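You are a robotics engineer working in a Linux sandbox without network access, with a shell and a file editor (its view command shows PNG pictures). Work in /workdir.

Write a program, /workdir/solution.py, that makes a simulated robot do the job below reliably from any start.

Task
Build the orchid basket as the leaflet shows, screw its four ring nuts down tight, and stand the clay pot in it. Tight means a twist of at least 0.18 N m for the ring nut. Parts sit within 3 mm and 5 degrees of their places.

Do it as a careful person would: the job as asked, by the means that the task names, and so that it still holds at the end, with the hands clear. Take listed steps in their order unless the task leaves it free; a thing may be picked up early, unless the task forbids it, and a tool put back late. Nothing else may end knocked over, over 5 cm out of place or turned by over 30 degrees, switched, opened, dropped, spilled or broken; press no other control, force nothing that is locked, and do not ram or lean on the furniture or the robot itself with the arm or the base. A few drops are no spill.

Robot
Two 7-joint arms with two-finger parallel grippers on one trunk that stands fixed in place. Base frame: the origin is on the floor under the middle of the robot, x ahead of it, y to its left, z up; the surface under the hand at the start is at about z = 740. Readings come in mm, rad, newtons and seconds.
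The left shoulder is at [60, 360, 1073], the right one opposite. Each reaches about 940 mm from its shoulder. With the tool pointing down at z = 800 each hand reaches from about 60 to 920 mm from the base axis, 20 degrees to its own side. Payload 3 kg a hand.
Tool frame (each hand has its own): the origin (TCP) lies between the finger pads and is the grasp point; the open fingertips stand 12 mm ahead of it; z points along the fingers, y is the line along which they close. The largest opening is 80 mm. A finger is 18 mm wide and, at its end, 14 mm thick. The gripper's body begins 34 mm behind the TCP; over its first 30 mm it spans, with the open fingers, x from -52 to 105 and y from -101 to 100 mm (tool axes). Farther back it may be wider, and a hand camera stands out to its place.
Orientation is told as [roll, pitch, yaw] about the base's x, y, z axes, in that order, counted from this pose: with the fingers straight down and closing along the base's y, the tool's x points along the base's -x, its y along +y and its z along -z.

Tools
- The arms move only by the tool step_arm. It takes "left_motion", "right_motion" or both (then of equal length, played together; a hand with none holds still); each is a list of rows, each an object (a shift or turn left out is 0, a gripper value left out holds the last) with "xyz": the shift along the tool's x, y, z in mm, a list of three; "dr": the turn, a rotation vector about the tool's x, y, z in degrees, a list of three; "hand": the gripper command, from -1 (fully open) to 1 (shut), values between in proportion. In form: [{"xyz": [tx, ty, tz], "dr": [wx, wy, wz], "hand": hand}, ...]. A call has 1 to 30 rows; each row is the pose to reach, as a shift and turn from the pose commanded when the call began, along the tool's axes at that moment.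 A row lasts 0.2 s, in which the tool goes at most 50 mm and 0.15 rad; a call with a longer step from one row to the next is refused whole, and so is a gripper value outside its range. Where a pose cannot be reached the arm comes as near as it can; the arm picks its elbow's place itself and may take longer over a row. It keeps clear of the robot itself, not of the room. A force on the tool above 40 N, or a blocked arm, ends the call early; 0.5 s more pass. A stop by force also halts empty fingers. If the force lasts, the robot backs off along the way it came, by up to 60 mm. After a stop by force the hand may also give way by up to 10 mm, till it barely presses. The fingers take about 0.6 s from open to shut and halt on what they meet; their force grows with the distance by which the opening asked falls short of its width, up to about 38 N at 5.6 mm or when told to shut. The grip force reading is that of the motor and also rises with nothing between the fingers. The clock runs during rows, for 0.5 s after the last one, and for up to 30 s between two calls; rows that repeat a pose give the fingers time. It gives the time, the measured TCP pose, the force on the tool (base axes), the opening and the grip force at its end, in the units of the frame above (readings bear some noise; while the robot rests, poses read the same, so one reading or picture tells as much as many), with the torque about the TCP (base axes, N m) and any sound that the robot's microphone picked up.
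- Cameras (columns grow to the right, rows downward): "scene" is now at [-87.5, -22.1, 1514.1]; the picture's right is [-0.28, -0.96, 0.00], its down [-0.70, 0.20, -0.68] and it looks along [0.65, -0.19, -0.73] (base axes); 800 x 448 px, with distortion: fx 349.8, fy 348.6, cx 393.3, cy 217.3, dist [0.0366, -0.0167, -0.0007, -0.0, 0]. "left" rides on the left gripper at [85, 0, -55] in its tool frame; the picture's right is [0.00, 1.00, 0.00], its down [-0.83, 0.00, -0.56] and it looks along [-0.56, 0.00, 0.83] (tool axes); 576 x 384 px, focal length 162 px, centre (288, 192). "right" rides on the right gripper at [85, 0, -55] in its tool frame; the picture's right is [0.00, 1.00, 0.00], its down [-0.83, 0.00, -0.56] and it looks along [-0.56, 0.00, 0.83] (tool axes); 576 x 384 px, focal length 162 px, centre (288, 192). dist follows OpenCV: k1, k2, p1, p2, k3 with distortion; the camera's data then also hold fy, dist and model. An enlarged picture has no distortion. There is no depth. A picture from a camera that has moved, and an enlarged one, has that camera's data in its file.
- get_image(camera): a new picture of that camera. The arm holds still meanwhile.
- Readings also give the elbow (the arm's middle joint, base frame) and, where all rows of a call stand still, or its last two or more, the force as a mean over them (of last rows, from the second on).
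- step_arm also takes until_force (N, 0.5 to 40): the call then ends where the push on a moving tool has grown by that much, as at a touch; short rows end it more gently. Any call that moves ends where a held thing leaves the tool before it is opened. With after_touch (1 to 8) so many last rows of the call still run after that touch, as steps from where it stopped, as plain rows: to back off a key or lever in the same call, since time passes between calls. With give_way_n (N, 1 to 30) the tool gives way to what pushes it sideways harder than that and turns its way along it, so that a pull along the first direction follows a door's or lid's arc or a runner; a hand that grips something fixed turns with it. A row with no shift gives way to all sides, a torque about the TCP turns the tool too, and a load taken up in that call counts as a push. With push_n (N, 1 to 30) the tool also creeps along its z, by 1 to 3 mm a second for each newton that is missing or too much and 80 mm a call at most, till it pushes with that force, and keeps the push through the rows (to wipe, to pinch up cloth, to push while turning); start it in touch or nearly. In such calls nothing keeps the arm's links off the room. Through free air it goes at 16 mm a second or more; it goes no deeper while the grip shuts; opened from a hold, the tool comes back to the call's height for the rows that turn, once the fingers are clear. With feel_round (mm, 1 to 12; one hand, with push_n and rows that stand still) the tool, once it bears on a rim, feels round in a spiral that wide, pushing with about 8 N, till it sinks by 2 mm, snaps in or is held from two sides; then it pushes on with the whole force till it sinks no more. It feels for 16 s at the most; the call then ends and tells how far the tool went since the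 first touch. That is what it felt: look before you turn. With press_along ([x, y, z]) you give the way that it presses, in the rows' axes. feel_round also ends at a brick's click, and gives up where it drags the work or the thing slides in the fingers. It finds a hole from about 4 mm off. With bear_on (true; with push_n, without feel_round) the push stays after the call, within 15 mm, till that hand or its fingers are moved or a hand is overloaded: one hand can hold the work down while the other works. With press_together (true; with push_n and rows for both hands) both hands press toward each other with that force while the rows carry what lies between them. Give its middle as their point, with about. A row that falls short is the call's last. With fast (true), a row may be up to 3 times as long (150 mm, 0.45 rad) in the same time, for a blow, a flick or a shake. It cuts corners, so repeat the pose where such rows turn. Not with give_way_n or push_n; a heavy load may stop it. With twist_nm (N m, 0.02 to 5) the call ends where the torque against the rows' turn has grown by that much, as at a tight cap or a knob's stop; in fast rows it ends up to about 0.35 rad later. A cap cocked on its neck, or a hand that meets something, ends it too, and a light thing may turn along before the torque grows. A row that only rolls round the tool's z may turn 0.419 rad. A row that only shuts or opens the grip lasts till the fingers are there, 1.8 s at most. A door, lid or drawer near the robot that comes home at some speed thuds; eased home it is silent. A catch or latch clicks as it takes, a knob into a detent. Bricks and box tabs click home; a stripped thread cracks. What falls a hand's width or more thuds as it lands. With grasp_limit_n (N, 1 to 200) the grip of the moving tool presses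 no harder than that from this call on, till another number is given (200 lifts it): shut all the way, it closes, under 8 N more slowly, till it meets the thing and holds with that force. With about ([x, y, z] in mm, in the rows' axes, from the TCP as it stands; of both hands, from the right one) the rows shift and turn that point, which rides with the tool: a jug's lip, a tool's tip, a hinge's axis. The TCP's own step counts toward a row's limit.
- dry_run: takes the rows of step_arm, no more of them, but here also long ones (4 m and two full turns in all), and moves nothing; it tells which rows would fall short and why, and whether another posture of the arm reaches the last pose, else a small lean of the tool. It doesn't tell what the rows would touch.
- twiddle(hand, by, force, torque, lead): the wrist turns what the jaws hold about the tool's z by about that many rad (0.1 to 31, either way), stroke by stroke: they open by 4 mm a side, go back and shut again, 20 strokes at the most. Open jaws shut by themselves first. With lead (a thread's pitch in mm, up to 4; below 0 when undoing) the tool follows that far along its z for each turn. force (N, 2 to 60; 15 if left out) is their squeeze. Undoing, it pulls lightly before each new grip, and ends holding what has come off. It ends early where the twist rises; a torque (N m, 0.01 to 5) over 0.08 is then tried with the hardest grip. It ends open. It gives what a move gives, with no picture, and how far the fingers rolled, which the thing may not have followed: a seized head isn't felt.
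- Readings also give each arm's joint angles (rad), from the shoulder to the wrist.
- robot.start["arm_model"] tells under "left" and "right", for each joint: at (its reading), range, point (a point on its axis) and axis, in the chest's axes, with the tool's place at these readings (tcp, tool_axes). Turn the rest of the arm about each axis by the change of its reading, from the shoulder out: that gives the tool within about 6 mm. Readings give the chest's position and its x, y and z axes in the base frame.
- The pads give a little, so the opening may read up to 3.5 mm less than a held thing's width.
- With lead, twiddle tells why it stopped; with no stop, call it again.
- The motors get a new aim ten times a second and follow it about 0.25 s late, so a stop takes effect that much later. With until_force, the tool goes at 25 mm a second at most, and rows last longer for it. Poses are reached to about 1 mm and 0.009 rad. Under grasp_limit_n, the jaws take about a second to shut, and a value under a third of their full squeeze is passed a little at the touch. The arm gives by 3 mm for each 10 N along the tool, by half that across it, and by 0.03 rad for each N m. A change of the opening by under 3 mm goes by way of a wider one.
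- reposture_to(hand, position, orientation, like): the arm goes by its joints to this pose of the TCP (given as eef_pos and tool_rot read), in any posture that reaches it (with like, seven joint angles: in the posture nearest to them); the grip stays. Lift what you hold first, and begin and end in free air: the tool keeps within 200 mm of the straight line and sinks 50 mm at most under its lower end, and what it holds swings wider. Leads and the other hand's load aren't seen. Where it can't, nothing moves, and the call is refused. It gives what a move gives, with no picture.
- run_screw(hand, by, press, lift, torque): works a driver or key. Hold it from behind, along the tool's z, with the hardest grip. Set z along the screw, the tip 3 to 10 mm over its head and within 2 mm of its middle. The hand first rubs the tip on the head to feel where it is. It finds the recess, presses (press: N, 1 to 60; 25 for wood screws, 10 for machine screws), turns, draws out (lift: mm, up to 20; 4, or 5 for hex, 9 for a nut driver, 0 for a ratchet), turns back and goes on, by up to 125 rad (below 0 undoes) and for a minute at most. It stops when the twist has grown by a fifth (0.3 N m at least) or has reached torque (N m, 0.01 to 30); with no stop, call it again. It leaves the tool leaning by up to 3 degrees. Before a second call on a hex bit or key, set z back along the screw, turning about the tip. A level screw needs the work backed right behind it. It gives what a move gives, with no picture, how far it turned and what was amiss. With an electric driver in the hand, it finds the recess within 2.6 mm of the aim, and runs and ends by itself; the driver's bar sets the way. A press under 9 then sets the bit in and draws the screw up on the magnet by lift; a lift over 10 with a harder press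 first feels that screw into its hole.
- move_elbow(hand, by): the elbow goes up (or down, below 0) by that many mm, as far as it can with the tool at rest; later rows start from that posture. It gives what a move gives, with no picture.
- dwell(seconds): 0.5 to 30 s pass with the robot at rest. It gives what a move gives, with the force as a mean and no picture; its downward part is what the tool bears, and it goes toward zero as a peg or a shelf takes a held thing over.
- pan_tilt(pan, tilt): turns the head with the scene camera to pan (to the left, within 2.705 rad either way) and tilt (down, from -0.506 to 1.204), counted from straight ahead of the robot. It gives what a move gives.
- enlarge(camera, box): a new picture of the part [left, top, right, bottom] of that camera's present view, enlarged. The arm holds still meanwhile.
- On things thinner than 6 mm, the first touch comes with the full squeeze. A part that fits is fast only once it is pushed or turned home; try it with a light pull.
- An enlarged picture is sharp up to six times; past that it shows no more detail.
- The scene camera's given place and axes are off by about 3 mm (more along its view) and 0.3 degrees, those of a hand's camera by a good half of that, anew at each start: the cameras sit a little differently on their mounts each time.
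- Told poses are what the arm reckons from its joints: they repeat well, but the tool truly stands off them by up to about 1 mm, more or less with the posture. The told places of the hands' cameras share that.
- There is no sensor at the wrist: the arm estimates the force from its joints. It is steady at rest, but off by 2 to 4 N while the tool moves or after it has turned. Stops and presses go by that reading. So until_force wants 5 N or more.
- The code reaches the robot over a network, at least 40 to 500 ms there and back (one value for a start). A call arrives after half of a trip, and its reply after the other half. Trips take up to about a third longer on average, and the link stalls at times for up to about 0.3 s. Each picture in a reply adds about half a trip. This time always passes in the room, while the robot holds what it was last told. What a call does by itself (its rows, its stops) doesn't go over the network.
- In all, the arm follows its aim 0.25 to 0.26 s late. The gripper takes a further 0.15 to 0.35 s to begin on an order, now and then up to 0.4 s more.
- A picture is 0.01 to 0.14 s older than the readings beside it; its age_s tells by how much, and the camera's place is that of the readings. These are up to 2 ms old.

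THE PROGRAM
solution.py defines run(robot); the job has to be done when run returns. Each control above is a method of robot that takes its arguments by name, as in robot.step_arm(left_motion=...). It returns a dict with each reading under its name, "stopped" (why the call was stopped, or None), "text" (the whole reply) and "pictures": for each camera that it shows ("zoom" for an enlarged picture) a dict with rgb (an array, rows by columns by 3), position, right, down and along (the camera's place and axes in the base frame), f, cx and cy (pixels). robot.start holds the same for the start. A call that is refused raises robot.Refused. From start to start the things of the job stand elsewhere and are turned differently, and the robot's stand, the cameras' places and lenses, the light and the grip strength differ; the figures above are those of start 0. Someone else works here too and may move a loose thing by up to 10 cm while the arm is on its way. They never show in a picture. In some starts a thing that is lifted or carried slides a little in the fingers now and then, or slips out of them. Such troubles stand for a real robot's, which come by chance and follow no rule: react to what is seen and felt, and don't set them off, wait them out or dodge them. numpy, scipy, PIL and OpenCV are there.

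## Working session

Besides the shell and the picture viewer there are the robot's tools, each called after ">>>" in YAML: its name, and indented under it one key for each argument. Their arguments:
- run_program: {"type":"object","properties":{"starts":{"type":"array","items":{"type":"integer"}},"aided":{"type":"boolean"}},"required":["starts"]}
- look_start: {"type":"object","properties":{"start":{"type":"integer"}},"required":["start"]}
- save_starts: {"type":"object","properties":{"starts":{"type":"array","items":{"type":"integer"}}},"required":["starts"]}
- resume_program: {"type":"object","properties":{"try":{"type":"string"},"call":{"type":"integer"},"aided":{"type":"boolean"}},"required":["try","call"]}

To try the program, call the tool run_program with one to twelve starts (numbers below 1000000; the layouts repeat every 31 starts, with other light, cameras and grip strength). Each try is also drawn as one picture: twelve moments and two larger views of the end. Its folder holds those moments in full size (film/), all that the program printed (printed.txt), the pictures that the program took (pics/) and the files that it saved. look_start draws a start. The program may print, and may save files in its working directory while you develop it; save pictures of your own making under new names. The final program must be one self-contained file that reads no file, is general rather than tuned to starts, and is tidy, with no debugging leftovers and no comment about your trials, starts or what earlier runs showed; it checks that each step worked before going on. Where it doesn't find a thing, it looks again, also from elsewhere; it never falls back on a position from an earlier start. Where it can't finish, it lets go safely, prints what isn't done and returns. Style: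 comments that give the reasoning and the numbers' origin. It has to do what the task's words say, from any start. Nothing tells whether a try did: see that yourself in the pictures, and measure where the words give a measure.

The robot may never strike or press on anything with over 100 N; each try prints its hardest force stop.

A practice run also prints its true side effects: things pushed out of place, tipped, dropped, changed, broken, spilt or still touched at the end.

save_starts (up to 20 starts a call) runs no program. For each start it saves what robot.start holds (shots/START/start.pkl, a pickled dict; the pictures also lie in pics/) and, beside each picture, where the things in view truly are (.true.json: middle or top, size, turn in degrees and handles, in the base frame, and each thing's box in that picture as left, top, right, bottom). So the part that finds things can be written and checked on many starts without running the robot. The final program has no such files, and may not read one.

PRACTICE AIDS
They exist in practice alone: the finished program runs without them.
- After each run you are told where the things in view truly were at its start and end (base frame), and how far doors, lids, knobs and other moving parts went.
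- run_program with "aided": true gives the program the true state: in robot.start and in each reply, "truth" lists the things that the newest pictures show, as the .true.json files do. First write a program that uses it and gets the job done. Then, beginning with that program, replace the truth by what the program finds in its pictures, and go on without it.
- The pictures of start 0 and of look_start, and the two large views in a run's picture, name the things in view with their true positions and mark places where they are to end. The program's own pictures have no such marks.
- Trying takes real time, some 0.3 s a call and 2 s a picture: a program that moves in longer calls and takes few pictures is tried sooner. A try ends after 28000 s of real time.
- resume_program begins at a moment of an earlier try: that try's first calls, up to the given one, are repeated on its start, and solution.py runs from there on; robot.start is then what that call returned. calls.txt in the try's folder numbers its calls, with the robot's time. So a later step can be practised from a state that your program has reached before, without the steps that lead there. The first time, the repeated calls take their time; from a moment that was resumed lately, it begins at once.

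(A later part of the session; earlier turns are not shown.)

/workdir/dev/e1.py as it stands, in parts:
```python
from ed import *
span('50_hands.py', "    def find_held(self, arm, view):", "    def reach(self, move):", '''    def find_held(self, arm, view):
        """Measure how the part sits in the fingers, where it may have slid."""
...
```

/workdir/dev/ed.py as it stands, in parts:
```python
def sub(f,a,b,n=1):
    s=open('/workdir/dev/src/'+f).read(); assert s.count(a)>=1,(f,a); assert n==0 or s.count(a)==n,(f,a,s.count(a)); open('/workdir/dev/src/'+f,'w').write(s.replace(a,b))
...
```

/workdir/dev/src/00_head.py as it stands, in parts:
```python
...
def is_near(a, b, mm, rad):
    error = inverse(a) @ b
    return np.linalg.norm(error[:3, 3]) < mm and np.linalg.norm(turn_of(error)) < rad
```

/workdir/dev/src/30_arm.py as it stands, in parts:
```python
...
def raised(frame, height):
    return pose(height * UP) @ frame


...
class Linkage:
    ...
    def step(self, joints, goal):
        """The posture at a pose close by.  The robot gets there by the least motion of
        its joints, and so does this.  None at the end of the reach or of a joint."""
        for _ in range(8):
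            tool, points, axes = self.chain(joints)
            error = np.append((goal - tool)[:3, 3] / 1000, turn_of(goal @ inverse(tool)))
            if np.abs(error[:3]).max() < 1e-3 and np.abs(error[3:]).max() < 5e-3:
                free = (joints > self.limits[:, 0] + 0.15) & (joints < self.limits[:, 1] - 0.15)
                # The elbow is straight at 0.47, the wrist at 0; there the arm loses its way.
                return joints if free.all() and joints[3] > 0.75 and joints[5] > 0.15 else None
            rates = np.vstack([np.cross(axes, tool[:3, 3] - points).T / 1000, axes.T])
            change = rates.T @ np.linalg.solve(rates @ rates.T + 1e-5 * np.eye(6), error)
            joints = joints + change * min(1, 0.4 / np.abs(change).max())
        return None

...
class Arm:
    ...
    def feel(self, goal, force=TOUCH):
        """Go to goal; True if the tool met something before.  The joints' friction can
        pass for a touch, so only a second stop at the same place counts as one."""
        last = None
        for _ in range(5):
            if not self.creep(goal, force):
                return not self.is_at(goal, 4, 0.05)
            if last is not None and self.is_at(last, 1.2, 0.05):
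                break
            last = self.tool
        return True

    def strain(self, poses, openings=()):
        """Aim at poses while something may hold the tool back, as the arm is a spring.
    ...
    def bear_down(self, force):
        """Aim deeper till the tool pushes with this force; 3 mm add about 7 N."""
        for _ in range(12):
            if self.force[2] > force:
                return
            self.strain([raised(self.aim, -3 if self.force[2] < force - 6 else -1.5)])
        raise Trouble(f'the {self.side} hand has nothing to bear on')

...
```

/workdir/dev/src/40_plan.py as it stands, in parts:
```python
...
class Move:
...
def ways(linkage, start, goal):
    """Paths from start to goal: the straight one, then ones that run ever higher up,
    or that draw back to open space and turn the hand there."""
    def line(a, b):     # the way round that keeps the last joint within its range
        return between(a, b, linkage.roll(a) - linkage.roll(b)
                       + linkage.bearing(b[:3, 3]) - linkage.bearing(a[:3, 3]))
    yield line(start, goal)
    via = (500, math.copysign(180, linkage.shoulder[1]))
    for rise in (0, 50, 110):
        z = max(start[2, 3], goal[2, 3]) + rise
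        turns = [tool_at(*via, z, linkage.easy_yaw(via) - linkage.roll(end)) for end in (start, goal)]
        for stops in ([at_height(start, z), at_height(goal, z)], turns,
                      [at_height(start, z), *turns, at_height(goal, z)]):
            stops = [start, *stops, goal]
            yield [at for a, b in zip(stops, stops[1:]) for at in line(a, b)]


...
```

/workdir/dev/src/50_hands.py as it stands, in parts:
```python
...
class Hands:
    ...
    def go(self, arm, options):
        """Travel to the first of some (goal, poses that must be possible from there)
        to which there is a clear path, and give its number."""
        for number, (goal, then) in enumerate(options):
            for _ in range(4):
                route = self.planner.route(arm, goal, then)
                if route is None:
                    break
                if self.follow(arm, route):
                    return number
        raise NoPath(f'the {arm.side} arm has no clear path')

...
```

```bash
cd /workdir/dev; cp -r src src_bak5; cat > /tmp/e.py <<'EOF'
from ed import *
sub('30_arm.py', """        for _ in range(12):
            if self.force[2] > force:
                return
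            self.strain([raised(self.aim, -3 if self.force[2] < force - 6 else -1.5)])""",
"""        for _ in range(18):
            if self.force[2] > force:
                return
            self.strain([raised(self.aim, -3 if self.force[2] < force / 2 else -1.5)])""")
sub('30_arm.py', """        last = None
        for _ in range(5):""", """        last = None
        for _ in range(12):""")
sub('40_plan.py', """            yield [at for a, b in zip(stops, stops[1:]) for at in line(a, b)]""",
"""            legs = [(a, b) for a, b in zip(stops, stops[1:]) if b is goal or not is_near(a, b, 3, 0.02)]
            yield [at for a, b in legs for at in line(a, b)]""")
sub('50_hands.py', """            for _ in range(4):
                route = self.planner.route""", """            for _ in range(8):
                route = self.planner.route""")
EOF
cat ed.py; PYTHONPATH=. python /tmp/e.py; diff -r src src_bak5 | grep -c '^[<>]'; cat src/10_fit.py src/15_boxes.py
```

```text
def sub(f,a,b,n=1):
    s=open('/workdir/dev/src/'+f).read(); assert s.count(a)>=1,(f,a); assert n==0 or s.count(a)==n,(f,a,s.count(a)); open('/workdir/dev/src/'+f,'w').write(s.replace(a,b))
def span(f,a,b,new):
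    s=open('/workdir/dev/src/'+f).read(); i=s.index(a); j=s.index(b,i) if b else len(s); open('/workdir/dev/src/'+f,'w').write(s[:i]+new+s[j:])
11
# ---------------------------------------------------------------- shapes
def corners(middle, half):
    return np.array(list(itertools.product((-1, 1), repeat=3))) * half + middle


def circle(radius, middle, count=24):
    angle = np.linspace(0, 2 * math.pi, count + 1)
    return radius * np.stack([np.cos(angle), np.sin(angle), 0 * angle], 1) + middle


def lathe(profile, middle=(0, 0, 0), count=24):
    """Points of a round body, from its (radius, height) pairs."""
    return np.vstack([circle(r, z * UP + middle, count) for r, z in profile])


# How the tones (brightness, yellow, red) change on the way out over an outline.
ANY, WARM, PALE, SHADED = (0, 0, 0), (0, -1, 0), (-0.7, -1, 0), (1, 0, 0)
BEVEL = 1.5     # of the wooden parts' edges


class Shape:
    """What a camera sees of a thing, in the thing's own frame.

    bodies: (corner points, tones) of convex bodies, whose outlines are edges.
    lines: rims that are seen from all sides.  rings: (middle line, tube radius).
    creases: (ends, normal of the face beneath), edges only while that face is seen.
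    boxes: (middle, half sizes) of what hides the edges behind it.
    """

    def __init__(self):
        self.bodies, self.lines, self.rings, self.creases, self.boxes = [], [], [], [], []

    def add_wood(self, middle, half, tones=ANY):
        self.bodies.append((np.vstack([corners(middle, half - BEVEL * (1 - axis))
                                       for axis in np.eye(3)]), tones))
        top = corners(middle, np.subtract(half, BEVEL / 2))
        self.creases += [(top[[1, 3]], (-1, 0, 0)), (top[[5, 7]], (1, 0, 0)),
                         (top[[1, 5]], (0, -1, 0)), (top[[3, 7]], (0, 1, 0))]
        self.boxes.append((middle, np.subtract(half, BEVEL * 2 / 3)))
        return self

    def points(self):
        return np.vstack([body for body, _ in self.bodies] + [line for line, _ in self.rings])


def slat_shape(tones, ends=True):
    """A slat about its middle; its holes of 6.8 mm are chamfered to 9.  Without its
    ends, only its holes and its long upper edges are left."""
    shape = Shape().add_wood((0, 0, 0), SLAT, tones)
    if not ends:
        edges = corners((0, 0, 0), SLAT - (BEVEL, 0, BEVEL))
        shape.bodies, shape.creases, shape.lines = [], [], [edges[[1, 5]], edges[[3, 7]]]
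    for x in (-PITCH, PITCH):
        shape.lines.append(circle(4.5, (x, 0, SLAT[2])))
        shape.bodies.append((circle(3.4, (x, 0, SLAT[2] - 1.1)), SHADED))
    return shape


# A fallen nut rests on the shoulder of its base and the top of its ring.  This is its
# pose over the table under the ring's middle, with x toward the top of the ring.
SLUMP = 0.224
LYING = pose((0, 0, WIRE + RING * math.sin(SLUMP)), (0, math.pi / 2 + SLUMP, 0)) \
    @ flat(0, 0, -RING_AT, math.pi / 2)


def nut_shape(frame):
    """A ring nut at a pose of the middle of its base, with the ring in its xz plane."""
    shape = Shape()
    base = [(FOOT, 0), (FOOT, 7.4), (7.15, 12)]
    shape.bodies.append((apply(frame, lathe(base, count=32)), WARM))
    shape.lines += [apply(frame, circle(radius, height * UP)) for radius, height in base[1:]]
    ring = apply(frame, circle(RING, (0, 0, 0), 40)[:, [0, 2, 1]] + RING_AT * UP)
    shape.rings.append((ring, WIRE))
    turned = np.rint(np.abs(frame[:3, :3]))
    shape.boxes += [(at, turned @ (2.1, 2.4, 2.1)) for at in ring[1::2]]
    shape.boxes += [(apply(frame, 4 * UP), turned @ half)
                    for half in ((6.5, 6.5, 4), (8.8, 3.5, 3.4), (3.5, 8.8, 3.4))]
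    return shape


def pot_shape():
    """The pot over the middle of its foot: a cone with a collar, 5 mm thick."""
    shape = Shape()
    collar = [(POT_RADIUS - 1, 71), (POT_RADIUS, POT_HEIGHT)]
    shape.bodies += [(lathe([(34, 0), (44.5, 71)], count=48), WARM),
                     (lathe(collar, count=48), WARM)]
    shape.lines += [circle(r, POT_HEIGHT * UP, 48) for r in (POT_RADIUS, POT_RADIUS - 5)]
    shape.boxes += [((0, 0, 81), half) for half in ((44, 20, 8), (34, 34, 8), (20, 44, 8))]
    shape.boxes += [((0, 0, 36), (23, 23, 36))]
    return shape


def slat_place(layer, side):
    """Where a slat belongs, in the basket's frame (x along the runners)."""
    height = 16 * layer + 24
    if layer % 2:
        return flat(0, side * PITCH, height, 0)
    return flat(side * PITCH, 0, height, math.pi / 2)


def basket_shape(slats=()):
    """The floor with the given (layer, side) slats."""
    shape = Shape()
    for y in (-PITCH, PITCH):
        shape.add_wood((0, y, SLAT[2]), SLAT)
    for x in (-39, -13, 13, 39):
        shape.add_wood((x, 0, FLOOR_TOP - 4), (9, 75, 4))
    for layer, side in slats:
        shape.add_wood(slat_place(layer, side)[:3, 3], SLAT[[0, 1, 2] if layer % 2 else [1, 0, 2]])
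    for rod in RODS:
        shape.bodies.append((lathe([(3, 15), (3, ROD_TOP - 1), (2, ROD_TOP)], rod, 16), WARM))
    return shape


def hand_boxes(opening):
    """The fingers and the gripper's body in the tool frame, as (middle, half sizes)."""
    boxes = [((0, 0, -72.5), (21, 103, 39.5))]
    for side in (-1, 1):
        boxes += [((0, side * (opening / 2 + 7.25), 2), (9.5, 7.25, 10)),
                  ((0, side * (opening / 2 + 10.5), -14), (10.5, 10.5, 6)),
                  ((0, side * (opening / 2 + 13.5), -27), (11.5, 13.5, 7))]
    return boxes


# ---------------------------------------------------------------- pictures
class View:
    """A picture with its camera, and what is known to stand in its way."""

    def __init__(self, picture, screens=()):
        self.eye = np.array(picture['position'], float)
        self.axes = np.array([picture[name] for name in ('right', 'down', 'along')], float)
        self.focal = picture['f']
        self.centre = np.array([picture['cx'], picture['cy']]) - 0.5
        self.screens = list(screens)        # (pose, boxes)
        self.rgb = picture['rgb']
        # In logarithms, shade moves the brightness only and a colour cast is an offset.
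        red, green, blue = cv2.split(np.log(
            cv2.GaussianBlur(self.rgb.astype(np.float32), (0, 0), 0.7) + 12))
        self.tones = np.dstack([(red + green + blue) / 3, (red + green) / 2 - blue, red - green])
        self.size = np.array(self.rgb.shape[1::-1])

    def project(self, points):
        local = (points - self.eye) @ self.axes.T
        return self.centre + self.focal * local[..., :2] / np.maximum(local[..., 2:], 1)

    def point(self, pixel, height):
        """Where the sight line through a pixel crosses a height."""
        ray = np.append((np.asarray(pixel) - self.centre) / self.focal, 1) @ self.axes
        return self.eye + ray * (height - self.eye[2]) / ray[2]

    def shows(self, points, screens=()):
        """Which points lie in the picture with no known box in front of them."""
        pixels = self.project(points)
        seen = ((pixels > 3) & (pixels < self.size - 4)).all(-1)
        for frame, boxes in list(screens) + self.screens:
            back = inverse(frame)
            middle, half = (np.array(column, float) for column in zip(*boxes))
            start = apply(back, points)[:, None] - middle
            way = apply(back, self.eye) - middle - start + 1e-9
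            reach = (half - 0.3) / np.abs(way)     # shrunk: a box's own edges stay seen
            enter, leave = (-start / way - reach).max(2), (-start / way + reach).min(2)
            seen &= ~((enter < leave) & (leave > 0) & (enter < 1)).any(1)
        return seen


def sample(image, pixels, border=cv2.BORDER_REPLICATE):
    return cv2.remap(image, pixels.astype(np.float32), None, cv2.INTER_LINEAR, borderMode=border)


def edge_points(view, shape, frame):
    """Points on the shape's visible edges, their normals in the picture, their tones."""
    curves = [(apply(frame, line), ANY) for line in shape.lines]
    eye = apply(inverse(frame), view.eye)
    curves += [(apply(frame, ends), ANY) for ends, normal in shape.creases
               if (eye - ends[0]) @ normal > 0.15 * np.linalg.norm(eye - ends.mean(0))]
    for body, tones in shape.bodies:
        body = apply(frame, body)
        hull = cv2.convexHull(view.project(body).astype(np.float32), returnPoints=False)[:, 0]
        curves.append((body[np.append(hull, hull[0])], tones))
    for line, radius in shape.rings:
        line = apply(frame, line)
        out = np.cross(np.gradient(line, axis=0), line - view.eye)
        out *= radius / np.linalg.norm(out, axis=1, keepdims=True)
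        curves += [(line + out, WARM), ((line - out)[::-1], WARM)]
    lengths = [np.hypot(*np.diff(view.project(curve), axis=0).T) for curve, _ in curves]
    # Some 400 points are plenty; closer than 2 px they tell nothing new.
    spacing = np.clip(sum(min(length.sum(), 1000) for length in lengths) / 400, 2, 8)
    points, normals, signs = [], [], []
    for (curve, tones), length in zip(curves, lengths):
        run = np.append(0, np.cumsum(length))
        at = np.linspace(0, run[-1], 2 * int(min(run[-1] / spacing, 300) + 4) + 1)[1::2]
        part = np.clip(np.searchsorted(run, at) - 1, 0, len(length) - 1)
        share = (at - run[part]) / (length[part] + 1e-9)
        points.append(curve[part] + share[:, None] * (curve[part + 1] - curve[part]))
        along = np.diff(view.project(curve), axis=0)[part] / (length[part, None] + 1e-9)
        normals.append(along[:, ::-1] * (1, -1))
        signs.append(np.tile(tones, (len(at), 1)))
    points, normals, signs = np.vstack(points), np.vstack(normals), np.vstack(signs)
    seen = view.shows(points, [(frame, shape.boxes)])
    return points[seen], normals[seen], signs[seen]


class Edges:
    """The picture's edges near a shape's own, searched along the normals."""

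    def __init__(self, view, shape, frame, span):
        points, normals, signs = edge_points(view, shape, frame)
        self.count = len(points)
        if self.count < 12:
            return
        # Pixels along the normal for each mm and rad about the shape's own axes.
        depth = (points - view.eye) @ view.axes[2]
        slant = ((view.project(points) - view.centre) * normals).sum(1) / view.focal
        pull = np.column_stack([normals, -slant]) @ view.axes * (view.focal / depth)[:, None]
        pull = pull @ frame[:3, :3]
        self.rates = np.hstack([pull, np.cross(apply(inverse(frame), points), pull)])
        self.spread = np.linalg.norm(self.rates * span, axis=1)
        # Long edges leave a shape free to slide along them, so the few points that hold
        # it that way count more: half of the weight goes by leverage.
        moved = self.rates * span
        leverage = (moved @ np.linalg.inv(moved.T @ moved + np.eye(6)) * moved).sum(1) + 1e-9
        self.weights = (leverage / leverage.sum() + 1 / self.count) / 2
        self.reach = int(min(self.spread.max() * 1.3, 90)) + 5
        self.steps = np.arange(-self.reach, self.reach + 0.25, 0.5)
        pixels = view.project(points)[:, None] + normals[:, None] * self.steps[:, None]
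        along = normals[:, None, ::-1] * (1.2, -1.2)
        tones = sum(sample(view.tones, pixels + k * along) for k in (-1, 0, 1)) / 3
        change = np.zeros_like(tones)
        change[:, 2:-2] = tones[:, 4:] - tones[:, :-4]
        # Colour counts more than brightness, which shadows and highlights change too.
        size = np.linalg.norm(change * (1, 1.5, 2), axis=2)
        # Grain makes about 0.02 over these 2 px, a real edge 0.1 and more.
        strength = size ** 2 / (size ** 2 + 0.07 ** 2)
        expected = np.clip(0.55 + (change * signs[:, None]).sum(2) / 0.1, 0.25, 1)
        strength = np.where(signs.any(1)[:, None], strength * expected, strength)
        strength *= size >= ndimage.maximum_filter1d(size, 5, axis=1)
        best = np.argsort(-strength, axis=1)[:, :min(12, 2 + self.reach // 2)]
        self.at, self.strength = self.steps[best], np.take_along_axis(strength, best, 1)

    def match(self, moves, width):
        """For each move and edge point: how well an edge agrees, and where it lies."""
        agree = self.strength[:, None] * np.exp(
            -0.5 * ((self.steps[:, None] - self.at[:, None]) / width) ** 2)
        rows = np.arange(self.count)
        cell = np.clip(np.rint((moves @ self.rates.T + self.reach) * 2).astype(int),
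                       0, len(self.steps) - 1)
        return agree.max(2)[rows, cell], self.at[rows, agree.argmax(2)[rows, cell]]

    def score(self, moves, width):
        return self.match(moves, width)[0] @ self.weights

    def settle(self, moves, span, widths):
        """Least squares toward the edges that agree, in ever narrower windows."""
        prior = np.diag(1 / np.maximum(span, 1e-6) ** 2)
        for width in widths:
            weight, at = self.match(moves, width)
            weighted = weight[:, :, None] * self.rates
            moves = np.linalg.solve(self.rates.T @ weighted + 4 * prior,
                                    (weighted * at[:, :, None]).sum(1)[..., None])[..., 0]
        return moves


def fit(view, shape, frame, span):
    """The pose near frame at which the shape's edges meet the picture's, and the
    share of them that do.  span: how far to search along and about its own axes."""
    span = np.array(span, float)
    edges = Edges(view, shape, frame, span)
    if edges.count < 12:
        return frame, 0.0
    moves = np.random.default_rng(0).uniform(-1, 1, (2500, 6)) * span
    width = max(1.5, 0.12 * np.median(edges.spread))
    moves = moves[np.argsort(-edges.score(moves, width))[:30]]
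    moves = edges.settle(moves, span, np.geomspace(1.3 * width, 1.3, 5))
    move = moves[edges.score(moves, 1.3).argmax()]
    frame = frame @ pose(move[:3], move[3:])
    # Outlines change as the shape moves, so they are drawn anew for the last step.
    edges = Edges(view, shape, frame, span / 20)
    if edges.count < 12:
        return frame, 0.0
    moves = edges.settle(np.zeros((1, 6)), span, (2, 1.5, 1, 1))
    return frame @ pose(moves[0, :3], moves[0, 3:]), float(edges.score(moves, 1.3)[0])


# ---------------------------------------------------------------- clearances
FAR = 60.0      # gaps wider than this are not worked out


def box_arrays(solids):
    """Middles, axes and half sizes of a list of (pose, half sizes)."""
    frames = np.array([frame for frame, _ in solids])
    return frames[:, :3, 3], frames[:, :3, :3], np.array([half for _, half in solids], float)


def separations(solids, others):
    """The gap between each box and each other one (below 0 they overlap): the
    widest one along their faces' normals and the cross products of their edges."""
    gaps = np.full((len(solids), len(others)), FAR)
    if not gaps.size:
        return gaps
    (middle, axes, half), (middle2, axes2, half2) = box_arrays(solids), box_arrays(others)
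    reach, reach2 = ((np.abs(r) * h[:, None]).sum(2) for r, h in ((axes, half), (axes2, half2)))
    a, b = np.nonzero((np.abs(middle[:, None] - middle2) - reach[:, None] - reach2).max(2) < FAR)
    turn = axes[a].transpose(0, 2, 1) @ axes2[b]
    shift = ((middle2[b] - middle[a])[:, None] @ axes[a])[:, 0]
    size, half, half2 = np.abs(turn), half[a], half2[b]
    first = np.abs(shift) - half - (size * half2[:, None]).sum(2)
    second = np.abs((turn * shift[..., None]).sum(1)) - half2 - (size * half[..., None]).sum(1)
    i, j = [1, 2, 0], [2, 0, 1]
    cross = np.abs(shift[:, j, None] * turn[:, i] - shift[:, i, None] * turn[:, j]) \
        - half[:, i, None] * size[:, j] - half[:, j, None] * size[:, i] \
        - half2[:, None, i] * size[..., j] - half2[:, None, j] * size[..., i]
    length = np.sqrt(np.maximum(1 - turn ** 2, 0))
    cross = np.where(length > 0.05, cross / np.maximum(length, 0.05), -1e3).reshape(-1, 9)
    gaps[a, b] = np.minimum(np.hstack([first, second, cross]).max(1), FAR)
    return gaps


def clearance(solids, others):
    return separations(solids, others).min(initial=FAR)


def clearances(groups, others):
    """The clearance of each of several lists of boxes."""
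    gaps = separations([solid for group in groups for solid in group], others).min(1, initial=FAR)
    starts = np.cumsum([0] + [len(group) for group in groups])[:-1]
    return np.minimum.reduceat(gaps, starts) if groups else gaps


def placed(frame, solids):
    return [(frame @ local, half) for local, half in solids]


def grown(solids, margin):
    return [(frame, np.add(half, margin)) for frame, half in solids]
```

```bash
cd /workdir/dev; cat src/20_survey.py src/35_grasps.py
```

```text
# ---------------------------------------------------------------- finding things
FALLEN = 'fallen '          # before a kind: a slat on its side, or a nut that has toppled
ON_SIDE = SLAT[[0, 2, 1]]
SHAPES = {'dark': slat_shape(WARM), 'fallen dark': Shape().add_wood((0, 0, 0), ON_SIDE, WARM),
          'pale': slat_shape(PALE), 'fallen pale': Shape().add_wood((0, 0, 0), ON_SIDE, PALE),
          'nut': nut_shape(np.eye(4)), 'fallen nut': nut_shape(LYING),
          'pot': pot_shape(), 'floor': basket_shape()}
SLAT_OVER_WOOD, SLAT_TOP = slat_shape(ANY), slat_shape(ANY, ends=False)
# A true fit explains 0.6 to 0.9 of a shape's edges, a chance one 0.4 at most.
GOOD_FIT = 0.5
LEAN = 0.4                  # a leaflet leans back on its flap by 0.42 to 0.5


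class Part:
    """A loose part: its kind, its pose, and how well it was seen."""

    def __init__(self, kind, frame, quality=1.0):
        self.kind, self.frame, self.quality = kind, frame, quality

    def sort(self):
        """Its kind, whichever way up it lies."""
        return self.kind.removeprefix(FALLEN)

    def is_slat(self):
        return self.sort() in LAYERS

    def in_sight(self, view):
        """The share of it that a view can show."""
        return view.shows(apply(self.frame, SHAPES[self.kind].points())).mean()

    def solids(self):
        """Boxes round it, as (pose, half sizes)."""
        if self.is_slat():
            return [(self.frame, SLAT if self.kind in LAYERS else ON_SIDE)]
        if self.kind == 'floor':
            return floor_solids(self.frame)
        if self.sort() == 'nut':
            frame = self.frame if self.kind == 'nut' else self.frame @ LYING
            return [(frame @ pose(6 * UP), (9, 9, 6)), (frame @ pose(RING_AT * UP), (16, 3, 16))]
        return [(self.frame @ flat(0, 0, POT_HEIGHT / 2, k * math.pi / 4), (POT_RADIUS, 17, 45))
                for k in range(4)]


def fit_nut(view, frame, reach, height=0):
    """Fit a standing nut, whichever way its ring is turned."""
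    return max((fit(view, SHAPES['nut'], frame @ flat(0, 0, 0, k * math.pi / 5),
                    (reach, reach, height, 0, 0, 0.32)) for k in range(-2, 3)), key=lambda r: r[1])


def fit_fallen_nut(view, frame):
    """Fit a fallen nut, whichever way it points; most of its brass is 10 mm behind the ring."""
    return max((fit(view, SHAPES['fallen nut'], frame @ flat(0, 0, 0, k * math.pi / 6) @ pose((10, 0, 0)),
                    (8, 8, 0, 0, 0, 0.27)) for k in range(12)), key=lambda r: r[1])


class Plan:
    """A picture redrawn as seen from straight above, for things at one height."""
    CELL = 2.0

    def __init__(self, view, height):
        self.view, self.height = view, height
        rim = np.array([view.point(np.array(corner) * view.size, height)
                        for corner in itertools.product((0, 1), repeat=2)])
        low = np.maximum(rim.min(0)[:2], view.eye[:2] - 520)
        high = np.minimum(rim.max(0)[:2], view.eye[:2] + 520)
        self.x, self.y = (np.arange(a, b, self.CELL) for a, b in zip(low, high))
        self.points = np.stack(np.meshgrid(self.x, self.y, [height], indexing='ij'), -1)[:, :, 0]
        self.pixels = view.project(self.points)
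        self.valid = ((self.pixels > 1) & (self.pixels < view.size - 2)).all(-1)

    def draw(self, image):
        return sample(image, self.pixels, cv2.BORDER_CONSTANT)

    def matches(self, mask, template, least, most):
        """The best (score, x, y, yaw) of a template of (x, y, half x, half y, weight)
        rectangles, each of which counts with the mean of the mask under it."""
        reach = max(math.hypot(abs(x) + dx, abs(y) + dy) for x, y, dx, dy, _ in template)
        axis = np.arange(-int(reach / self.CELL), int(reach / self.CELL) + 1) * self.CELL
        u, v = np.meshgrid(axis, axis, indexing='ij')
        mask = self.draw(mask)
        yaws = np.arange(36) * math.pi / 36
        scores = []
        for yaw in yaws:
            a, b = u * math.cos(yaw) + v * math.sin(yaw), v * math.cos(yaw) - u * math.sin(yaw)
            kernel = np.zeros(u.shape, np.float32)
            for x, y, dx, dy, weight in template:
                inside = (abs(a - x) <= dx) & (abs(b - y) <= dy)
                kernel += inside * np.float32(weight / inside.sum())
            scores.append(cv2.filter2D(mask, -1, kernel, borderType=cv2.BORDER_CONSTANT))
        best, turn = np.max(scores, 0), np.argmax(scores, 0)
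        peaks = np.argwhere((best > least) & (best >= cv2.dilate(best, np.ones((15, 15)))))
        return sorted(((best[i, j], self.x[i], self.y[j], yaws[turn[i, j]]) for i, j in peaks),
                      reverse=True)[:most]


class Sighting:
    """The search for the kit's parts in one picture of the table."""

    def __init__(self, view):
        self.view = view
        # The grey table fills most of any picture, so its tones are the medians.
        self.table = np.median(view.tones[::4, ::4].reshape(-1, 3), 0)
        self.light, self.yellow, self.red = cv2.split(view.tones - self.table)
        # Wood is 0.15 to 0.45 yellower than the table; where the light burns pale
        # wood white, it still is a narrow bright strip.
        strips = cv2.morphologyEx(self.light, cv2.MORPH_TOPHAT, np.ones((31, 31)))
        strips *= view.rgb[..., 1] > 215
        self.wood = np.clip(np.maximum(self.yellow / 0.2, strips / 0.15), 0, 1)
        # Brass is 0.3 to 0.7 more yellow than red, wood 0.27 at most.
        self.brass = np.clip((self.yellow - self.red - 0.26) / 0.1, 0, 1)

    def leave_out(self, solids):
        """Search no more where these boxes stand."""
        free = 1 - outline(self.view, solids, 3)
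        self.wood, self.brass = self.wood * free, self.brass * free

    def slat_kind(self, frame):
        """Dark wood is as red as it is yellow; pale wood is yellower, or brighter."""
        points = apply(frame, [(x, y, SLAT[2]) for x in range(-55, 56, 5) for y in (-4, 4)])
        seen = self.view.shows(points)
        points = points[seen] if seen.any() else points
        tones = sample(self.view.tones, self.view.project(points)[None])[0] - self.table
        light, yellow, red = np.median(tones, 0)
        return 'dark' if red > 0.6 * yellow and red > 0.1 + 0.1 * light else 'pale'

    def slats(self, fallen):
        template = [(0, 0, 76, 7, 1), (0, 20, 76, 3, -0.3), (0, -20, 76, 3, -0.3),
                    (91, 0, 5, 7, -0.2), (-91, 0, 5, 7, -0.2)]
        found = []
        for _, x, y, yaw in Plan(self.view, TABLE + 10).matches(self.wood, template, 0.45, 20):
            frame = flat(x, y, TABLE + SLAT[2], yaw)
            frame, quality = fit(self.view, SHAPES[self.slat_kind(frame)], frame, (14, 6, 0, 0, 0, 0.07))
            seen = self.view.shows(apply(frame, np.linspace(-1, 1, 20)[:, None] * (80, 0, 0))).mean()
            if quality > GOOD_FIT and seen > 0.7 and self.holes_up(frame):
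                found.append(Part(self.slat_kind(frame), frame, quality * (0.5 + 0.5 * seen)))
            elif fallen and seen == 1:
                kind = FALLEN + self.slat_kind(frame)
                frame, quality = fit(self.view, SHAPES[kind], raised(frame, 1), (9, 3, 0, 0, 0, 0.03))
                if quality > GOOD_FIT + 0.1:    # with no holes to prove it, it ranks lower
                    found.append(Part(kind, frame, quality / 2))
        return found

    def holes_up(self, frame):
        """Whether a slat shows a hole on top at each end that is in view: a hole is
        darker than the wood beside it by 1 or so, the wood's grain by 0.15."""
        depths = []
        for x in (-PITCH, PITCH):
            hole = apply(frame, [(x + dx, dy, SLAT[2]) for dx in (-2, 0, 2) for dy in (-2, 0, 2)])
            wood = apply(frame, [(x + dx, dy, SLAT[2]) for dx in (-9, 9) for dy in (-3, 0, 3)])
            if self.view.shows(wood).all():
                hole, wood = (sample(self.light, self.view.project(points)[None])
                              for points in (hole, wood))
                depths.append(np.abs(hole - np.median(wood)).max())
        return bool(depths) and min(depths) > 0.25

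    def spots(self, mask, height, size, least):
        """Places at a height where a mask is densest over about this size."""
        plan = Plan(self.view, height)
        dense = cv2.GaussianBlur(plan.draw(mask), (0, 0), size / 3 / plan.CELL)
        window = np.ones((int(size / plan.CELL) | 1,) * 2)
        peaks = np.argwhere((dense > least) & (dense >= cv2.dilate(dense, window)))
        return [plan.points[i, j, :2] for i, j in sorted(peaks, key=lambda p: -dense[p[0], p[1]])]

    def nuts(self, fallen):
        found = []
        for x, y in self.spots(self.brass, TABLE + 20, 24, 0.1)[:8]:
            found.append(Part('nut', *fit_nut(self.view, flat(x, y, TABLE, 0), 8)))
            if fallen:
                under = self.view.point(self.view.project(np.array([x, y, TABLE + 20])), TABLE + 8)
                found.append(Part('fallen nut', *fit_fallen_nut(self.view, pose(under - 8 * UP))))
        return [nut for nut in found if nut.quality > GOOD_FIT and nut.in_sight(self.view) > 0.4]

    def pots(self):
        clay = np.clip((self.red - 0.36) / 0.08, 0, 1)      # clay 0.55, dark wood 0.35 at most
        found = [Part('pot', *fit(self.view, SHAPES['pot'], flat(x, y, TABLE, 0), (22, 22, 0, 0, 0, 0)))
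                 for x, y in self.spots(clay, TABLE + 65, 80, 0.5)[:2]]
        return [pot for pot in found if pot.quality > GOOD_FIT]

    def parts(self, fallen):
        """All loose parts; with fallen, also those that have tipped over."""
        return self.slats(fallen) + self.nuts(fallen) + self.pots()

    def basket(self, slats, before):
        """The pose of the basket with these slats on it, and the quality of the fit."""
        template = [(0, 0, 48, 75, 0.5), (0, 66, 80, 8, 0.25), (0, -66, 80, 8, 0.25),
                    (0, 98, 80, 6, -0.25), (0, -98, 80, 6, -0.25)]
        if slats:
            template += [(98, 0, 6, 80, -0.25), (-98, 0, 6, 80, -0.25)]
        else:
            template += [(68, 0, 12, 45, -0.25), (-68, 0, 12, 45, -0.25)]
        plan = Plan(self.view, TABLE + 20 + 4 * len(slats))
        shape, fits = basket_shape(slats), [(np.eye(4), 0.0)]
        for _, x, y, yaw in plan.matches(self.wood, template, 0.3, 3):
            if slats:       # its outline then no longer tells its four sides apart
                yaw = yaw_of(before) + wrap(yaw - yaw_of(before), math.pi / 2)
            fits.append(fit(self.view, shape, flat(x, y, TABLE, yaw), (16, 16, 0, 0, 0, 0.12)))
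        return max(fits, key=lambda result: result[1])


def basket_solid(frame, height=ROD_TOP):
    return frame @ pose((0, 0, height / 2)), (80, 80, height / 2)


def floor_solids(frame):
    """The bare floor and its rods."""
    return [basket_solid(frame, FLOOR_TOP)] + \
        [(frame @ pose(rod + UP * ROD_TOP / 2), (3, 3, ROD_TOP / 2)) for rod in RODS]


def outline(view, solids, margin):
    """A mask of the pixels that these boxes cover."""
    mask = np.zeros(view.size[::-1], np.float32)
    for frame, half in solids:
        points = apply(frame, corners((0, 0, 0), np.add(half, margin)))
        if ((points - view.eye) @ view.axes[2]).min() > 10:
            hull = cv2.convexHull(np.rint(view.project(points)).astype(np.int32))
            cv2.fillConvexPoly(mask, hull, 1)
    return mask


def step_along(image, axis, near, far):
    """The mean over cells near to far ahead, less that over those behind."""
    kernel = np.zeros(2 * far + 1)
    kernel[far + near:], kernel[:far - near + 1] = 1, -1
    return ndimage.correlate1d(image, kernel / (far - near + 1), axis=axis, mode='nearest')


def find_leaflets(sight, plan, hidden, behind_pot, nearest):
    """A leaflet's foot is a long sharp step from the table to brighter, grey paper."""
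    light = plan.draw(sight.light)
    grey = plan.valid & ~hidden & (np.abs(plan.draw(sight.yellow)) < 0.2)
    ink = (plan.draw(sight.yellow) > 0.2) & ~ndimage.binary_dilation(hidden, iterations=2)
    rise = step_along(light, 0, 1, 2)
    foot = cv2.erode(grey.astype(np.uint8), np.ones((7, 1))) & (plan.x > nearest)[:, None]
    foot &= (rise > 0.1) & (rise > 0.4 * step_along(light, 0, 8, 12)) & (step_along(light, 0, 3, 14) > 0.08)
    foot = cv2.morphologyEx(foot, cv2.MORPH_OPEN, np.ones((1, 9)))
    labels, count = ndimage.label(cv2.dilate(foot, np.ones((3, 21))))   # rods break the line
    solids = []
    for label in range(1, count + 1):
        x, y = plan.points[(labels == label) & (foot > 0)][:, :2].T
        if np.ptp(y) < 50:
            continue
        slope, offset = np.polyfit(y, x, 1)
        ends = [y.min(), y.max()]
        # Unlike a shadow's edge, it has drawings behind it, over a tenth of the paper.
        back = plan.x[:, None] - offset - slope * plan.y
        paper = (back > 8) & (back < 64) & (plan.y > ends[0]) & (plan.y < ends[1]) & plan.valid
        column, row = plan.view.project(np.array([x.mean(), y.mean(), TABLE])).astype(int)
        if abs(slope) > 0.25 or (paper & ink).sum() < 0.05 * paper.sum() \
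                or outline(plan.view, solids, 0)[row, column]:
            continue
        for end, way in enumerate((-1, 1)):     # an end behind the pot may lie further on
            for _ in range(8):
                ends[end] += 5 * way * behind_pot[np.abs(plan.x - offset - slope * ends[end]).argmin(),
                                                  np.abs(plan.y - ends[end] - 8 * way).argmin()]
        middle = np.mean(ends)
        base = flat(offset + slope * middle, middle, TABLE, -math.atan(slope))
        solids.append((base @ pose(turn=(0, LEAN, 0)) @ pose((50, 0, 150)),
                       (50, np.ptp(ends) / 2 + 3, 150)))
    return solids


def find_border(sight, plan, hidden, axis, limit):
    """The place, below limit on this axis, of the strongest long step in tone, where a
    wall or the floor begins, and its size.  Shadows are neither long nor coloured."""
    tones = np.where((plan.valid & ~hidden)[..., None], plan.draw(sight.view.tones), np.nan)
    step = np.abs(step_along(tones[..., 1], axis, 2, 6)) + 0.1 * np.abs(step_along(tones[..., 0], axis, 1, 2))
    step = np.moveaxis(step, axis, 0)
    places = (plan.x, plan.y)[axis]
    rows = np.flatnonzero((np.isfinite(step).sum(1) > 50) & (places < limit))
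    if not len(rows):
        return 0.0, 0.0
    sizes = np.nanmedian(step[rows], 1)
    return sizes.max(), places[rows[sizes.argmax()]]


def find_strangers(sight, plan, hidden):
    """Boxes round all that is coloured and not ours.  From above, a thing seems to
    stretch away from the camera by as much as it is tall, which bounds its height."""
    odd = np.maximum(np.abs(plan.draw(sight.yellow)), np.abs(plan.draw(sight.red))) > 0.22
    odd = cv2.morphologyEx((odd & plan.valid & ~hidden).astype(np.uint8), cv2.MORPH_OPEN, np.ones((3, 3)))
    labels, count = ndimage.label(odd)
    eye, solids = sight.view.eye, []
    for label in range(1, count + 1):
        points = plan.points[labels == label][:, :2]
        if len(points) < 25:
            continue
        away = np.hypot(*(points - eye[:2]).T)
        middle, size, angle = cv2.minAreaRect(points.astype(np.float32))
        # Little that lies on a table is much taller than it is wide.
        height = min((eye[2] - TABLE) * (1 - away.min() / away.max()), 1.5 * min(size), 140)
        solids.append((flat(*middle, TABLE + height / 2, math.radians(angle)),
                       (size[0] / 2, size[1] / 2, height / 2)))
    return solids


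class Scene:
    """All that is known of the table."""

    def __init__(self):
        self.parts = []         # loose parts
        self.basket = None      # the floor's pose
        self.slats = []         # (layer, side) of the slats that are on
        self.nuts = []          # numbers of the rods that have their nut
        self.potted = False     # whether the pot is in
        self.leaflets, self.strangers = [], []      # boxes that must not be touched
        self.wall = None        # y of the wall on the right
        self.front = None       # x from which on the table is known to bear

    def add(self, parts):
        """Take in parts; of two sightings in one place the better one stays."""
        kept = []
        for part in sorted(self.parts + parts, key=lambda part: -part.quality):
            inside = self.basket is not None and \
                np.abs(apply(inverse(self.basket), part.frame[:3, 3])[:2]).max() < 78
            spare = sum(other.sort() == part.sort() for other in kept) >= self.to_place(part.sort())
            # The table's edge is a long brown strip too.
            edge = part.kind == 'fallen dark' and part.frame[0, 3] < self.front + 10
            if not (inside or spare or edge or any(same_place(part, other) for other in kept)):
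                kept.append(part)
        self.parts = kept

    def basket_solids(self):
        if self.basket is None:
            return []
        solids = floor_solids(self.basket)
        solids += [(self.basket @ slat_place(*place), SLAT) for place in self.slats]
        solids += Part('pot', raised(self.basket, FLOOR_TOP)).solids() * self.potted
        return solids + [(self.basket @ pose(RODS[rod] + UP * (STACK_TOP + 21)), (15, 15, 21))
                         for rod in self.nuts]

    def to_place(self, kind):
        """How many parts of a kind are not on the basket yet."""
        if kind in LAYERS:
            return 2 * LAYERS.count(kind) - sum(LAYERS[layer] == kind for layer, _ in self.slats)
        return len(RODS) - len(self.nuts) if kind == 'nut' else 1 - self.potted

    def loose(self, kind):
        return [part for part in self.parts if part.kind == kind]

    def complete(self):
        """Whether everything is accounted for."""
        return self.basket is not None and \
            len(self.parts) == sum(self.to_place(kind) for kind in ('dark', 'pale', 'nut', 'pot'))

    def screened(self, view):
        """The view, knowing that the basket hides what lies behind it."""
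        view = copy.copy(view)
        if self.basket is not None:
            view.screens = view.screens + [(self.basket, basket_shape(self.slats).boxes)]
        return view

    def survey(self, views, fallen):
        """Find the basket and the parts anew, and the first time their surroundings."""
        sights = [Sighting(view) for view in views]
        frame, quality = max((sight.basket(self.slats, self.basket) for sight in sights),
                             key=lambda result: result[1])
        if quality > GOOD_FIT:
            self.basket = frame
        for sight in sights:
            sight.view = self.screened(sight.view)
            sight.leave_out(self.basket_solids() + self.leaflets + self.strangers)
        found = [part for sight in sights for part in sight.parts(fallen)]
        for nut in (part for part in found if fallen and part.sort() == 'nut'):
            # From one side a standing nut can look like a fallen one, but not from all.
            nut.quality = np.average(
                [fit(sight.view, SHAPES[nut.kind], nut.frame, (5, 5, 0, 0, 0, 0.1))[1] for sight in sights],
                weights=[nut.in_sight(sight.view) ** 4 for sight in sights])
        self.parts = []
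        self.add(found)
        if self.wall is None and self.basket is not None:
            self.survey_room(sights)

    def survey_room(self, sights):
        ours = [solid for part in self.parts for solid in part.solids()]
        ours += floor_solids(self.basket)
        plans = [(sight, Plan(sight.view, TABLE)) for sight in sights]
        walls, fronts = [], []
        for sight, plan in plans:
            hidden = plan.draw(outline(sight.view, ours, 2)) > 0
            pot = outline(sight.view, [box for pot in self.loose('pot') for box in pot.solids()], 0)
            self.leaflets += find_leaflets(sight, plan, hidden, plan.draw(pot) > 0,
                                           self.basket[0, 3] + 60)
            walls.append(find_border(sight, plan, hidden, 1, -450))
            fronts.append(find_border(sight, plan, hidden, 0, 400))
        # A wall is about 0.1 yellower than the table, the floor more; grain makes 0.02.
        size, self.wall = max(walls)
        if size < 0.04:
            self.wall = min(plan.y[0] for _, plan in plans)
        size, self.front = max(fronts)
        if size < 0.06:
            self.front = min(plan.x[0] for _, plan in plans)
        for sight, plan in plans:
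            hidden = plan.draw(outline(sight.view, ours + self.leaflets, 8)) > 0
            hidden |= (plan.x < self.front + 6)[:, None] | (plan.y < self.wall + 12)
            self.strangers += find_strangers(sight, plan, hidden)


def same_place(part, other):
    """Whether two sightings overlap, so that they cannot both be true."""
    return clearance(part.solids(), other.solids()) < -4


# ---------------------------------------------------------------- ways to take a part
RESTING = {kind: 0 for kind in SHAPES}      # the heights of the parts' origins
RESTING.update({'dark': SLAT[2], 'pale': SLAT[2], 'fallen dark': SLAT[1], 'fallen pale': SLAT[1]})
FLIPS = (0, math.pi)
PITCHES = np.arange(-5, 6) * 0.14      # a hand that leans toward its shoulder reaches further
# To stand a nut up the hand swings between these leans, at which it just clears the
# table.  That leaves the nut 0.38 off upright; from within 0.62 it tips onto its base.
SWING_FROM, SWING_TO = 0.44, 0.97
FINGERS = 6     # so many of the hand's boxes, the first ones, are its fingers


class Grasp:
    """A way to take a part, in the part's own frame.

    The fingers close across heading at point, with the hand pitched about the line
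    on which they close.  They may come rolled or twisted, as shutting turns the part
    into line: tool is the pose to go to, hold the one after shutting.
    """

    def __init__(self, cost, point, heading, opening, pitch=0, roll=0, twist=0):
        self.cost, self.opening = cost, opening
        base, lean = flat(*point, heading), pose(turn=(0, pitch, 0)) @ DOWN
        self.hold = base @ lean
        self.tool = base @ pose(turn=(0, 0, twist)) @ pose(turn=(roll, 0, 0)) @ lean
        self.solids = placed(self.tool, hand_solids(opening))


def tip_depth(pitch):
    """How far the lowest edge of a pitched finger lies under the TCP."""
    return 12 * math.cos(pitch) + 9.5 * abs(math.sin(pitch))


def slat_grasps(resting):
    """Only an upright hand near the middle fits between the rods; one rod then passes
    inside the camera, which leaves more room with the hand 4 to 14 mm off toward it.
    The fingertips stay 3.5 mm over the table, and open by 4.5 mm a side, or by 2.5."""
    def grasp(along, flip, opening, pitch=0):
        point = (-along * math.cos(flip), 0, 3.5 - resting + tip_depth(pitch))
        return Grasp(abs(along) / 10 + 8 * abs(pitch) + (27 - opening), point, flip, opening, pitch)
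    direct = [grasp(*choice) for choice in itertools.product((4, 14), FLIPS, (27, 23))]
    other = [grasp(*choice) for choice in itertools.product(
        (0, -30, 30, -48, 48, -62, 62), FLIPS, (27, 23), PITCHES)]
    return direct, other


def presses(alongs, acrosses, top):
    """The hand is 200 mm wide, too wide for a part that lies along the leaflet, the wall
    or the basket.  Such a part, or one out of reach, is drawn out under the shut
    fingertips, which cling to it better than the table does.  They bear on a slat's
    trailing side, as on the leading one they would roll it over."""
    grasps = []
    for along, across, heading, pitch in itertools.product(
            alongs, acrosses, np.arange(20) * math.pi / 10, PITCHES):
        edge = 9.5 * np.sign(pitch) * math.cos(pitch) - 12 * math.sin(pitch)
        point = (along - edge * math.cos(heading), across - edge * math.sin(heading),
                 top + tip_depth(pitch))
        grasps.append(Grasp(abs(along) / 20 + 12 * abs(pitch), point, heading, 0, pitch))
        grasps[-1].across = across
    return grasps


def slat_rollers():
    """To roll a slat back off its side, the fingertips bear on 3.5 mm of its leading edge.
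    There must be room for them to go on by 30 mm, and for the slat to fall."""
    grasps = []
    for along, side, flip in itertools.product((0, -30, 30), (-1, 1), FLIPS):
        grasp = Grasp(abs(along) / 20, (along, side * (SLAT[2] - 3.5 + 9), SLAT[1] + 12),
                      flip + math.pi / 2, 0)
        grasp.across = side
        grasp.solids += placed(pose((0, side * 30, -5)), grasp.solids) \
            + [(pose((0, side * 22, 0)), (83, 12, 6))]
        grasps.append(grasp)
    return grasps


def nut_grasps():
    """The pads lie flat on the ring.  From up to 0.5 rad askew they turn it into line;
    from further they may pinch it on edge, which will do to set it down elsewhere."""
    def grasp(flip, twist, pitch=0):
        return Grasp(4 * abs(twist) + 8 * abs(pitch), (0, 0, RING_AT + 1.5), flip,
                     24 + 18 * abs(math.sin(twist)), pitch, twist=twist)
    direct = [grasp(*choice) for choice in itertools.product(FLIPS, np.linspace(-0.5, 0.5, 5))]
    other = [grasp(*choice) for choice in itertools.product(
        FLIPS, np.linspace(-1.5, 1.5, 17), PITCHES)]
    return direct, other


def fallen_nut_grasps():
    """A fallen nut is pinched by its ring's edges, with the fingertips 1 mm over the table.
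    To stand it up, the hand first leans over the ring as far as its camera allows."""
    def grasp(heading, pitch):
        return Grasp(8 * abs(pitch) + 4 * abs(math.sin(heading)), (0, 0, 1 + tip_depth(pitch)),
                     heading, 42, pitch)
    return [grasp(math.pi, -SWING_FROM)], [
        grasp(flip + turn, pitch) for flip in FLIPS for turn in (0, -0.3, 0.3, -0.6, 0.6) for pitch in PITCHES]


def pot_grasp(around, flip, roll=0, pitch=0):
    """The pot is wider than the hand opens, so it is held by its wall, just under the
    rim.  A hand that leans out from the pot tips it up off the table as it shuts."""
    point = (-47.5 * math.sin(around), 47.5 * math.cos(around), POT_HEIGHT - 6)
    return Grasp(20 * roll + 12 * abs(pitch), point, around + flip, 24, pitch,
                 roll=-roll * math.cos(flip))


def pot_grasps():
    choices = list(itertools.product(np.arange(24) * math.pi / 12, FLIPS, (0, 0.12, 0.24)))
    return ([pot_grasp(*choice) for choice in choices],
            [pot_grasp(*choice, pitch) for choice in choices for pitch in PITCHES[1::2]])


def floor_grasps():
    """The floor hangs level from one rod if the fingers close along its diagonal."""
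    return [Grasp(0, rod + (ROD_TOP - 25) * UP, math.atan2(rod[1], rod[0]) + flip + math.pi / 2, 24)
            for rod in RODS for flip in FLIPS]


@functools.lru_cache(maxsize=None)
def grasps_for(kind):
    """A kind's grasps by their use: 'direct' ones put it on the basket, or right it if it
    has fallen; 'other' ones will do to set it down elsewhere, and a 'press' to draw it along."""
    if Part(kind, None).is_slat():
        direct, other = slat_grasps(RESTING[kind])
        uses = [direct if kind in LAYERS else slat_rollers(), other,
                presses((0, -22, 22, -44, 44, -66, 66), (-3.5, 3.5), RESTING[kind])]
    elif kind == 'fallen nut':
        uses = [*fallen_nut_grasps(), presses([5], [0], 9)]
    elif kind == 'floor':
        uses = [[], floor_grasps(), []]
    else:
        uses = [*(nut_grasps() if kind == 'nut' else pot_grasps()), []]
    own = Part(kind, np.eye(4)).solids() + [(pose(-(RESTING[kind] + 50) * UP), (500, 500, 50))]
    return {use: [grasp for grasp in grasps if clearance(grasp.solids[FINGERS:], own) > 0]
            for use, grasps in zip(('direct', 'other', 'press'), uses)}
```

```bash
cd /workdir/dev; export OMP_NUM_THREADS=1 OPENBLAS_NUM_THREADS=1; python fake.py 2>&1 | cut -c1-200; cat src/*.py > ../solution.py; python -m py_compile ../solution.py; python -m pyflakes ../solution.py 2>&1 | head; awk 'length>115' ../solution.py | wc -l
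```

```text
0 [430. -75.] room 60 front 145 calls 542 t 838 cpu 8 dar* nur* nul* nur* flr* dal* DRAG [The basket is built.]
1 [490.  75.] room 60 front 159 calls 528 t 833 cpu 6 dal* dal* nul* flr* par* dal* dal* [The basket is built.]
2 [430.   0.] room 60 front 145 calls 546 t 861 cpu 11 nur* nur* dar* flr* par* DRAG DRAG dal* [The basket is built.]
3 [520. -15.] room 60 front 237 calls 508 t 823 cpu 12 dal* nur* flr* par* par* [The basket is built.]
4 [520. -60.] room 60 front 237 calls 545 t 855 cpu 11 nur* par* nul* flr* DRAG DRAG nur* [The basket is built.]
5 [490.   0.] room 60 front 206 calls 552 t 871 cpu 8 dal* dal* flr* por* DRAG dal* nul* nur* [The basket is built.]
6 [475. 120.] room 60 front 191 calls 510 t 818 cpu 4 dal* flr* par* dal* DRAG [The basket is built.]
7 [460. -45.] room 60 front 177 calls 522 t 829 cpu 5 nur* nur* flr* DRAG [The basket is built.]
8 [520. -60.] room 60 front 235 calls 512 t 803 cpu 7 nul* nur* flr* par* dal* dal* [The basket is built.]
9 [445.  45.] room 60 front 162 calls 537 t 853 cpu 12 dar* flr* par* dal* dal* nur* [The basket is built.]
10 [445. -15.] room 60 front 161 calls 547 t 851 cpu 12 nur* dal* dal* flr* par* DRAG DRAG nur* [The basket is built.]
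11 [505. -30.] room 60 front 222 calls 516 t 807 cpu 5 nul* flr* DRAG par* dal* nul* [The basket is built.]
12 [460. 120.] room 25 front 176 calls 544 t 868 cpu 16 dar* dal* flr* par* DRAG nur* [The basket is built.]
13 [460.  45.] room 54 front 175 calls 518 t 823 cpu 6 dal* flr* par* par* DRAG [The basket is built.]
14 [595. -45.] room 60 front 313 calls 523 t 810 cpu 11 nur* nur* flr* par* DRAG nur* [The basket is built.]
15 [475.  45.] room 60 front 192 calls 537 t 832 cpu 5 dar* nul* nul* flr* par* par* dal* [The basket is built.]
16 [415.  60.] room 60 front 131 calls 529 t 823 cpu 7 nur* flr* par* DRAG dal* [The basket is built.]
17 [430. -15.] room 60 front 147 calls 541 t 859 cpu 5 dar* dar* flr* par* DRAG DRAG nur* [The basket is built.]
18 [520.  30.] room 60 front 239 calls 533 t 850 cpu 5 dar* dal* flr* DRAG nul* [The basket is built.]
19 [475. -30.] room 60 front 192 calls 523 t 799 cpu 5 nul* nur* flr* DRAG DRAG nul* [The basket is built.]
20 [460.   0.] room 60 front 176 calls 533 t 830 cpu 5 dal* dar* flr* dal* nur* nur* [The basket is built.]
21 [520. -30.] room 60 front 236 calls 541 t 837 cpu 11 pal* nul* flr* DRAG par* par* dal* nur* [The basket is built.]
22 [490.   0.] room 60 front 208 calls 513 t 800 cpu 4 dal* dal* flr* par* dal* [The basket is built.]
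23 [415. -60.] room 60 front 132 calls 535 t 861 cpu 5 dal* flr* par* par* DRAG dal* DRAG nur* [The basket is built.]
24 [475. 120.] room 60 front 146 calls 524 t 839 cpu 4 dal* nur* flr* DRAG dal* DRAG [The basket is built.]
25 [445. -15.] room 60 front 163 calls 544 t 848 cpu 9 dal* flr* par* par* par* dal* nur* nur* [The basket is built.]
26 [ 550. -105.] room 60 front 267 calls 584 t 910 cpu 8 dal* nul* dal* nur* flr* par* par* dar* dal* nur* [The basket is built.]
27 [475.   0.] room 60 front 190 calls 541 t 812 cpu 4 dal* dal* flr* par* par* dal* dal* [The basket is built.]
28 [475. 120.] room 55 front 143 calls 511 t 813 cpu 8 nul* flr* dal* par* dal* DRAG [The basket is built.]
29 [475.  90.] room 57 front 191 calls 542 t 846 cpu 6 dal* nur* flr* par* par* DRAG [The basket is built.]
30 [445. -15.] room 60 front 162 calls 531 t 837 cpu 5 nul* nur* flr* par* DRAG DRAG nur* [The basket is built.]
python3.13: No module named pyflakes
0
```

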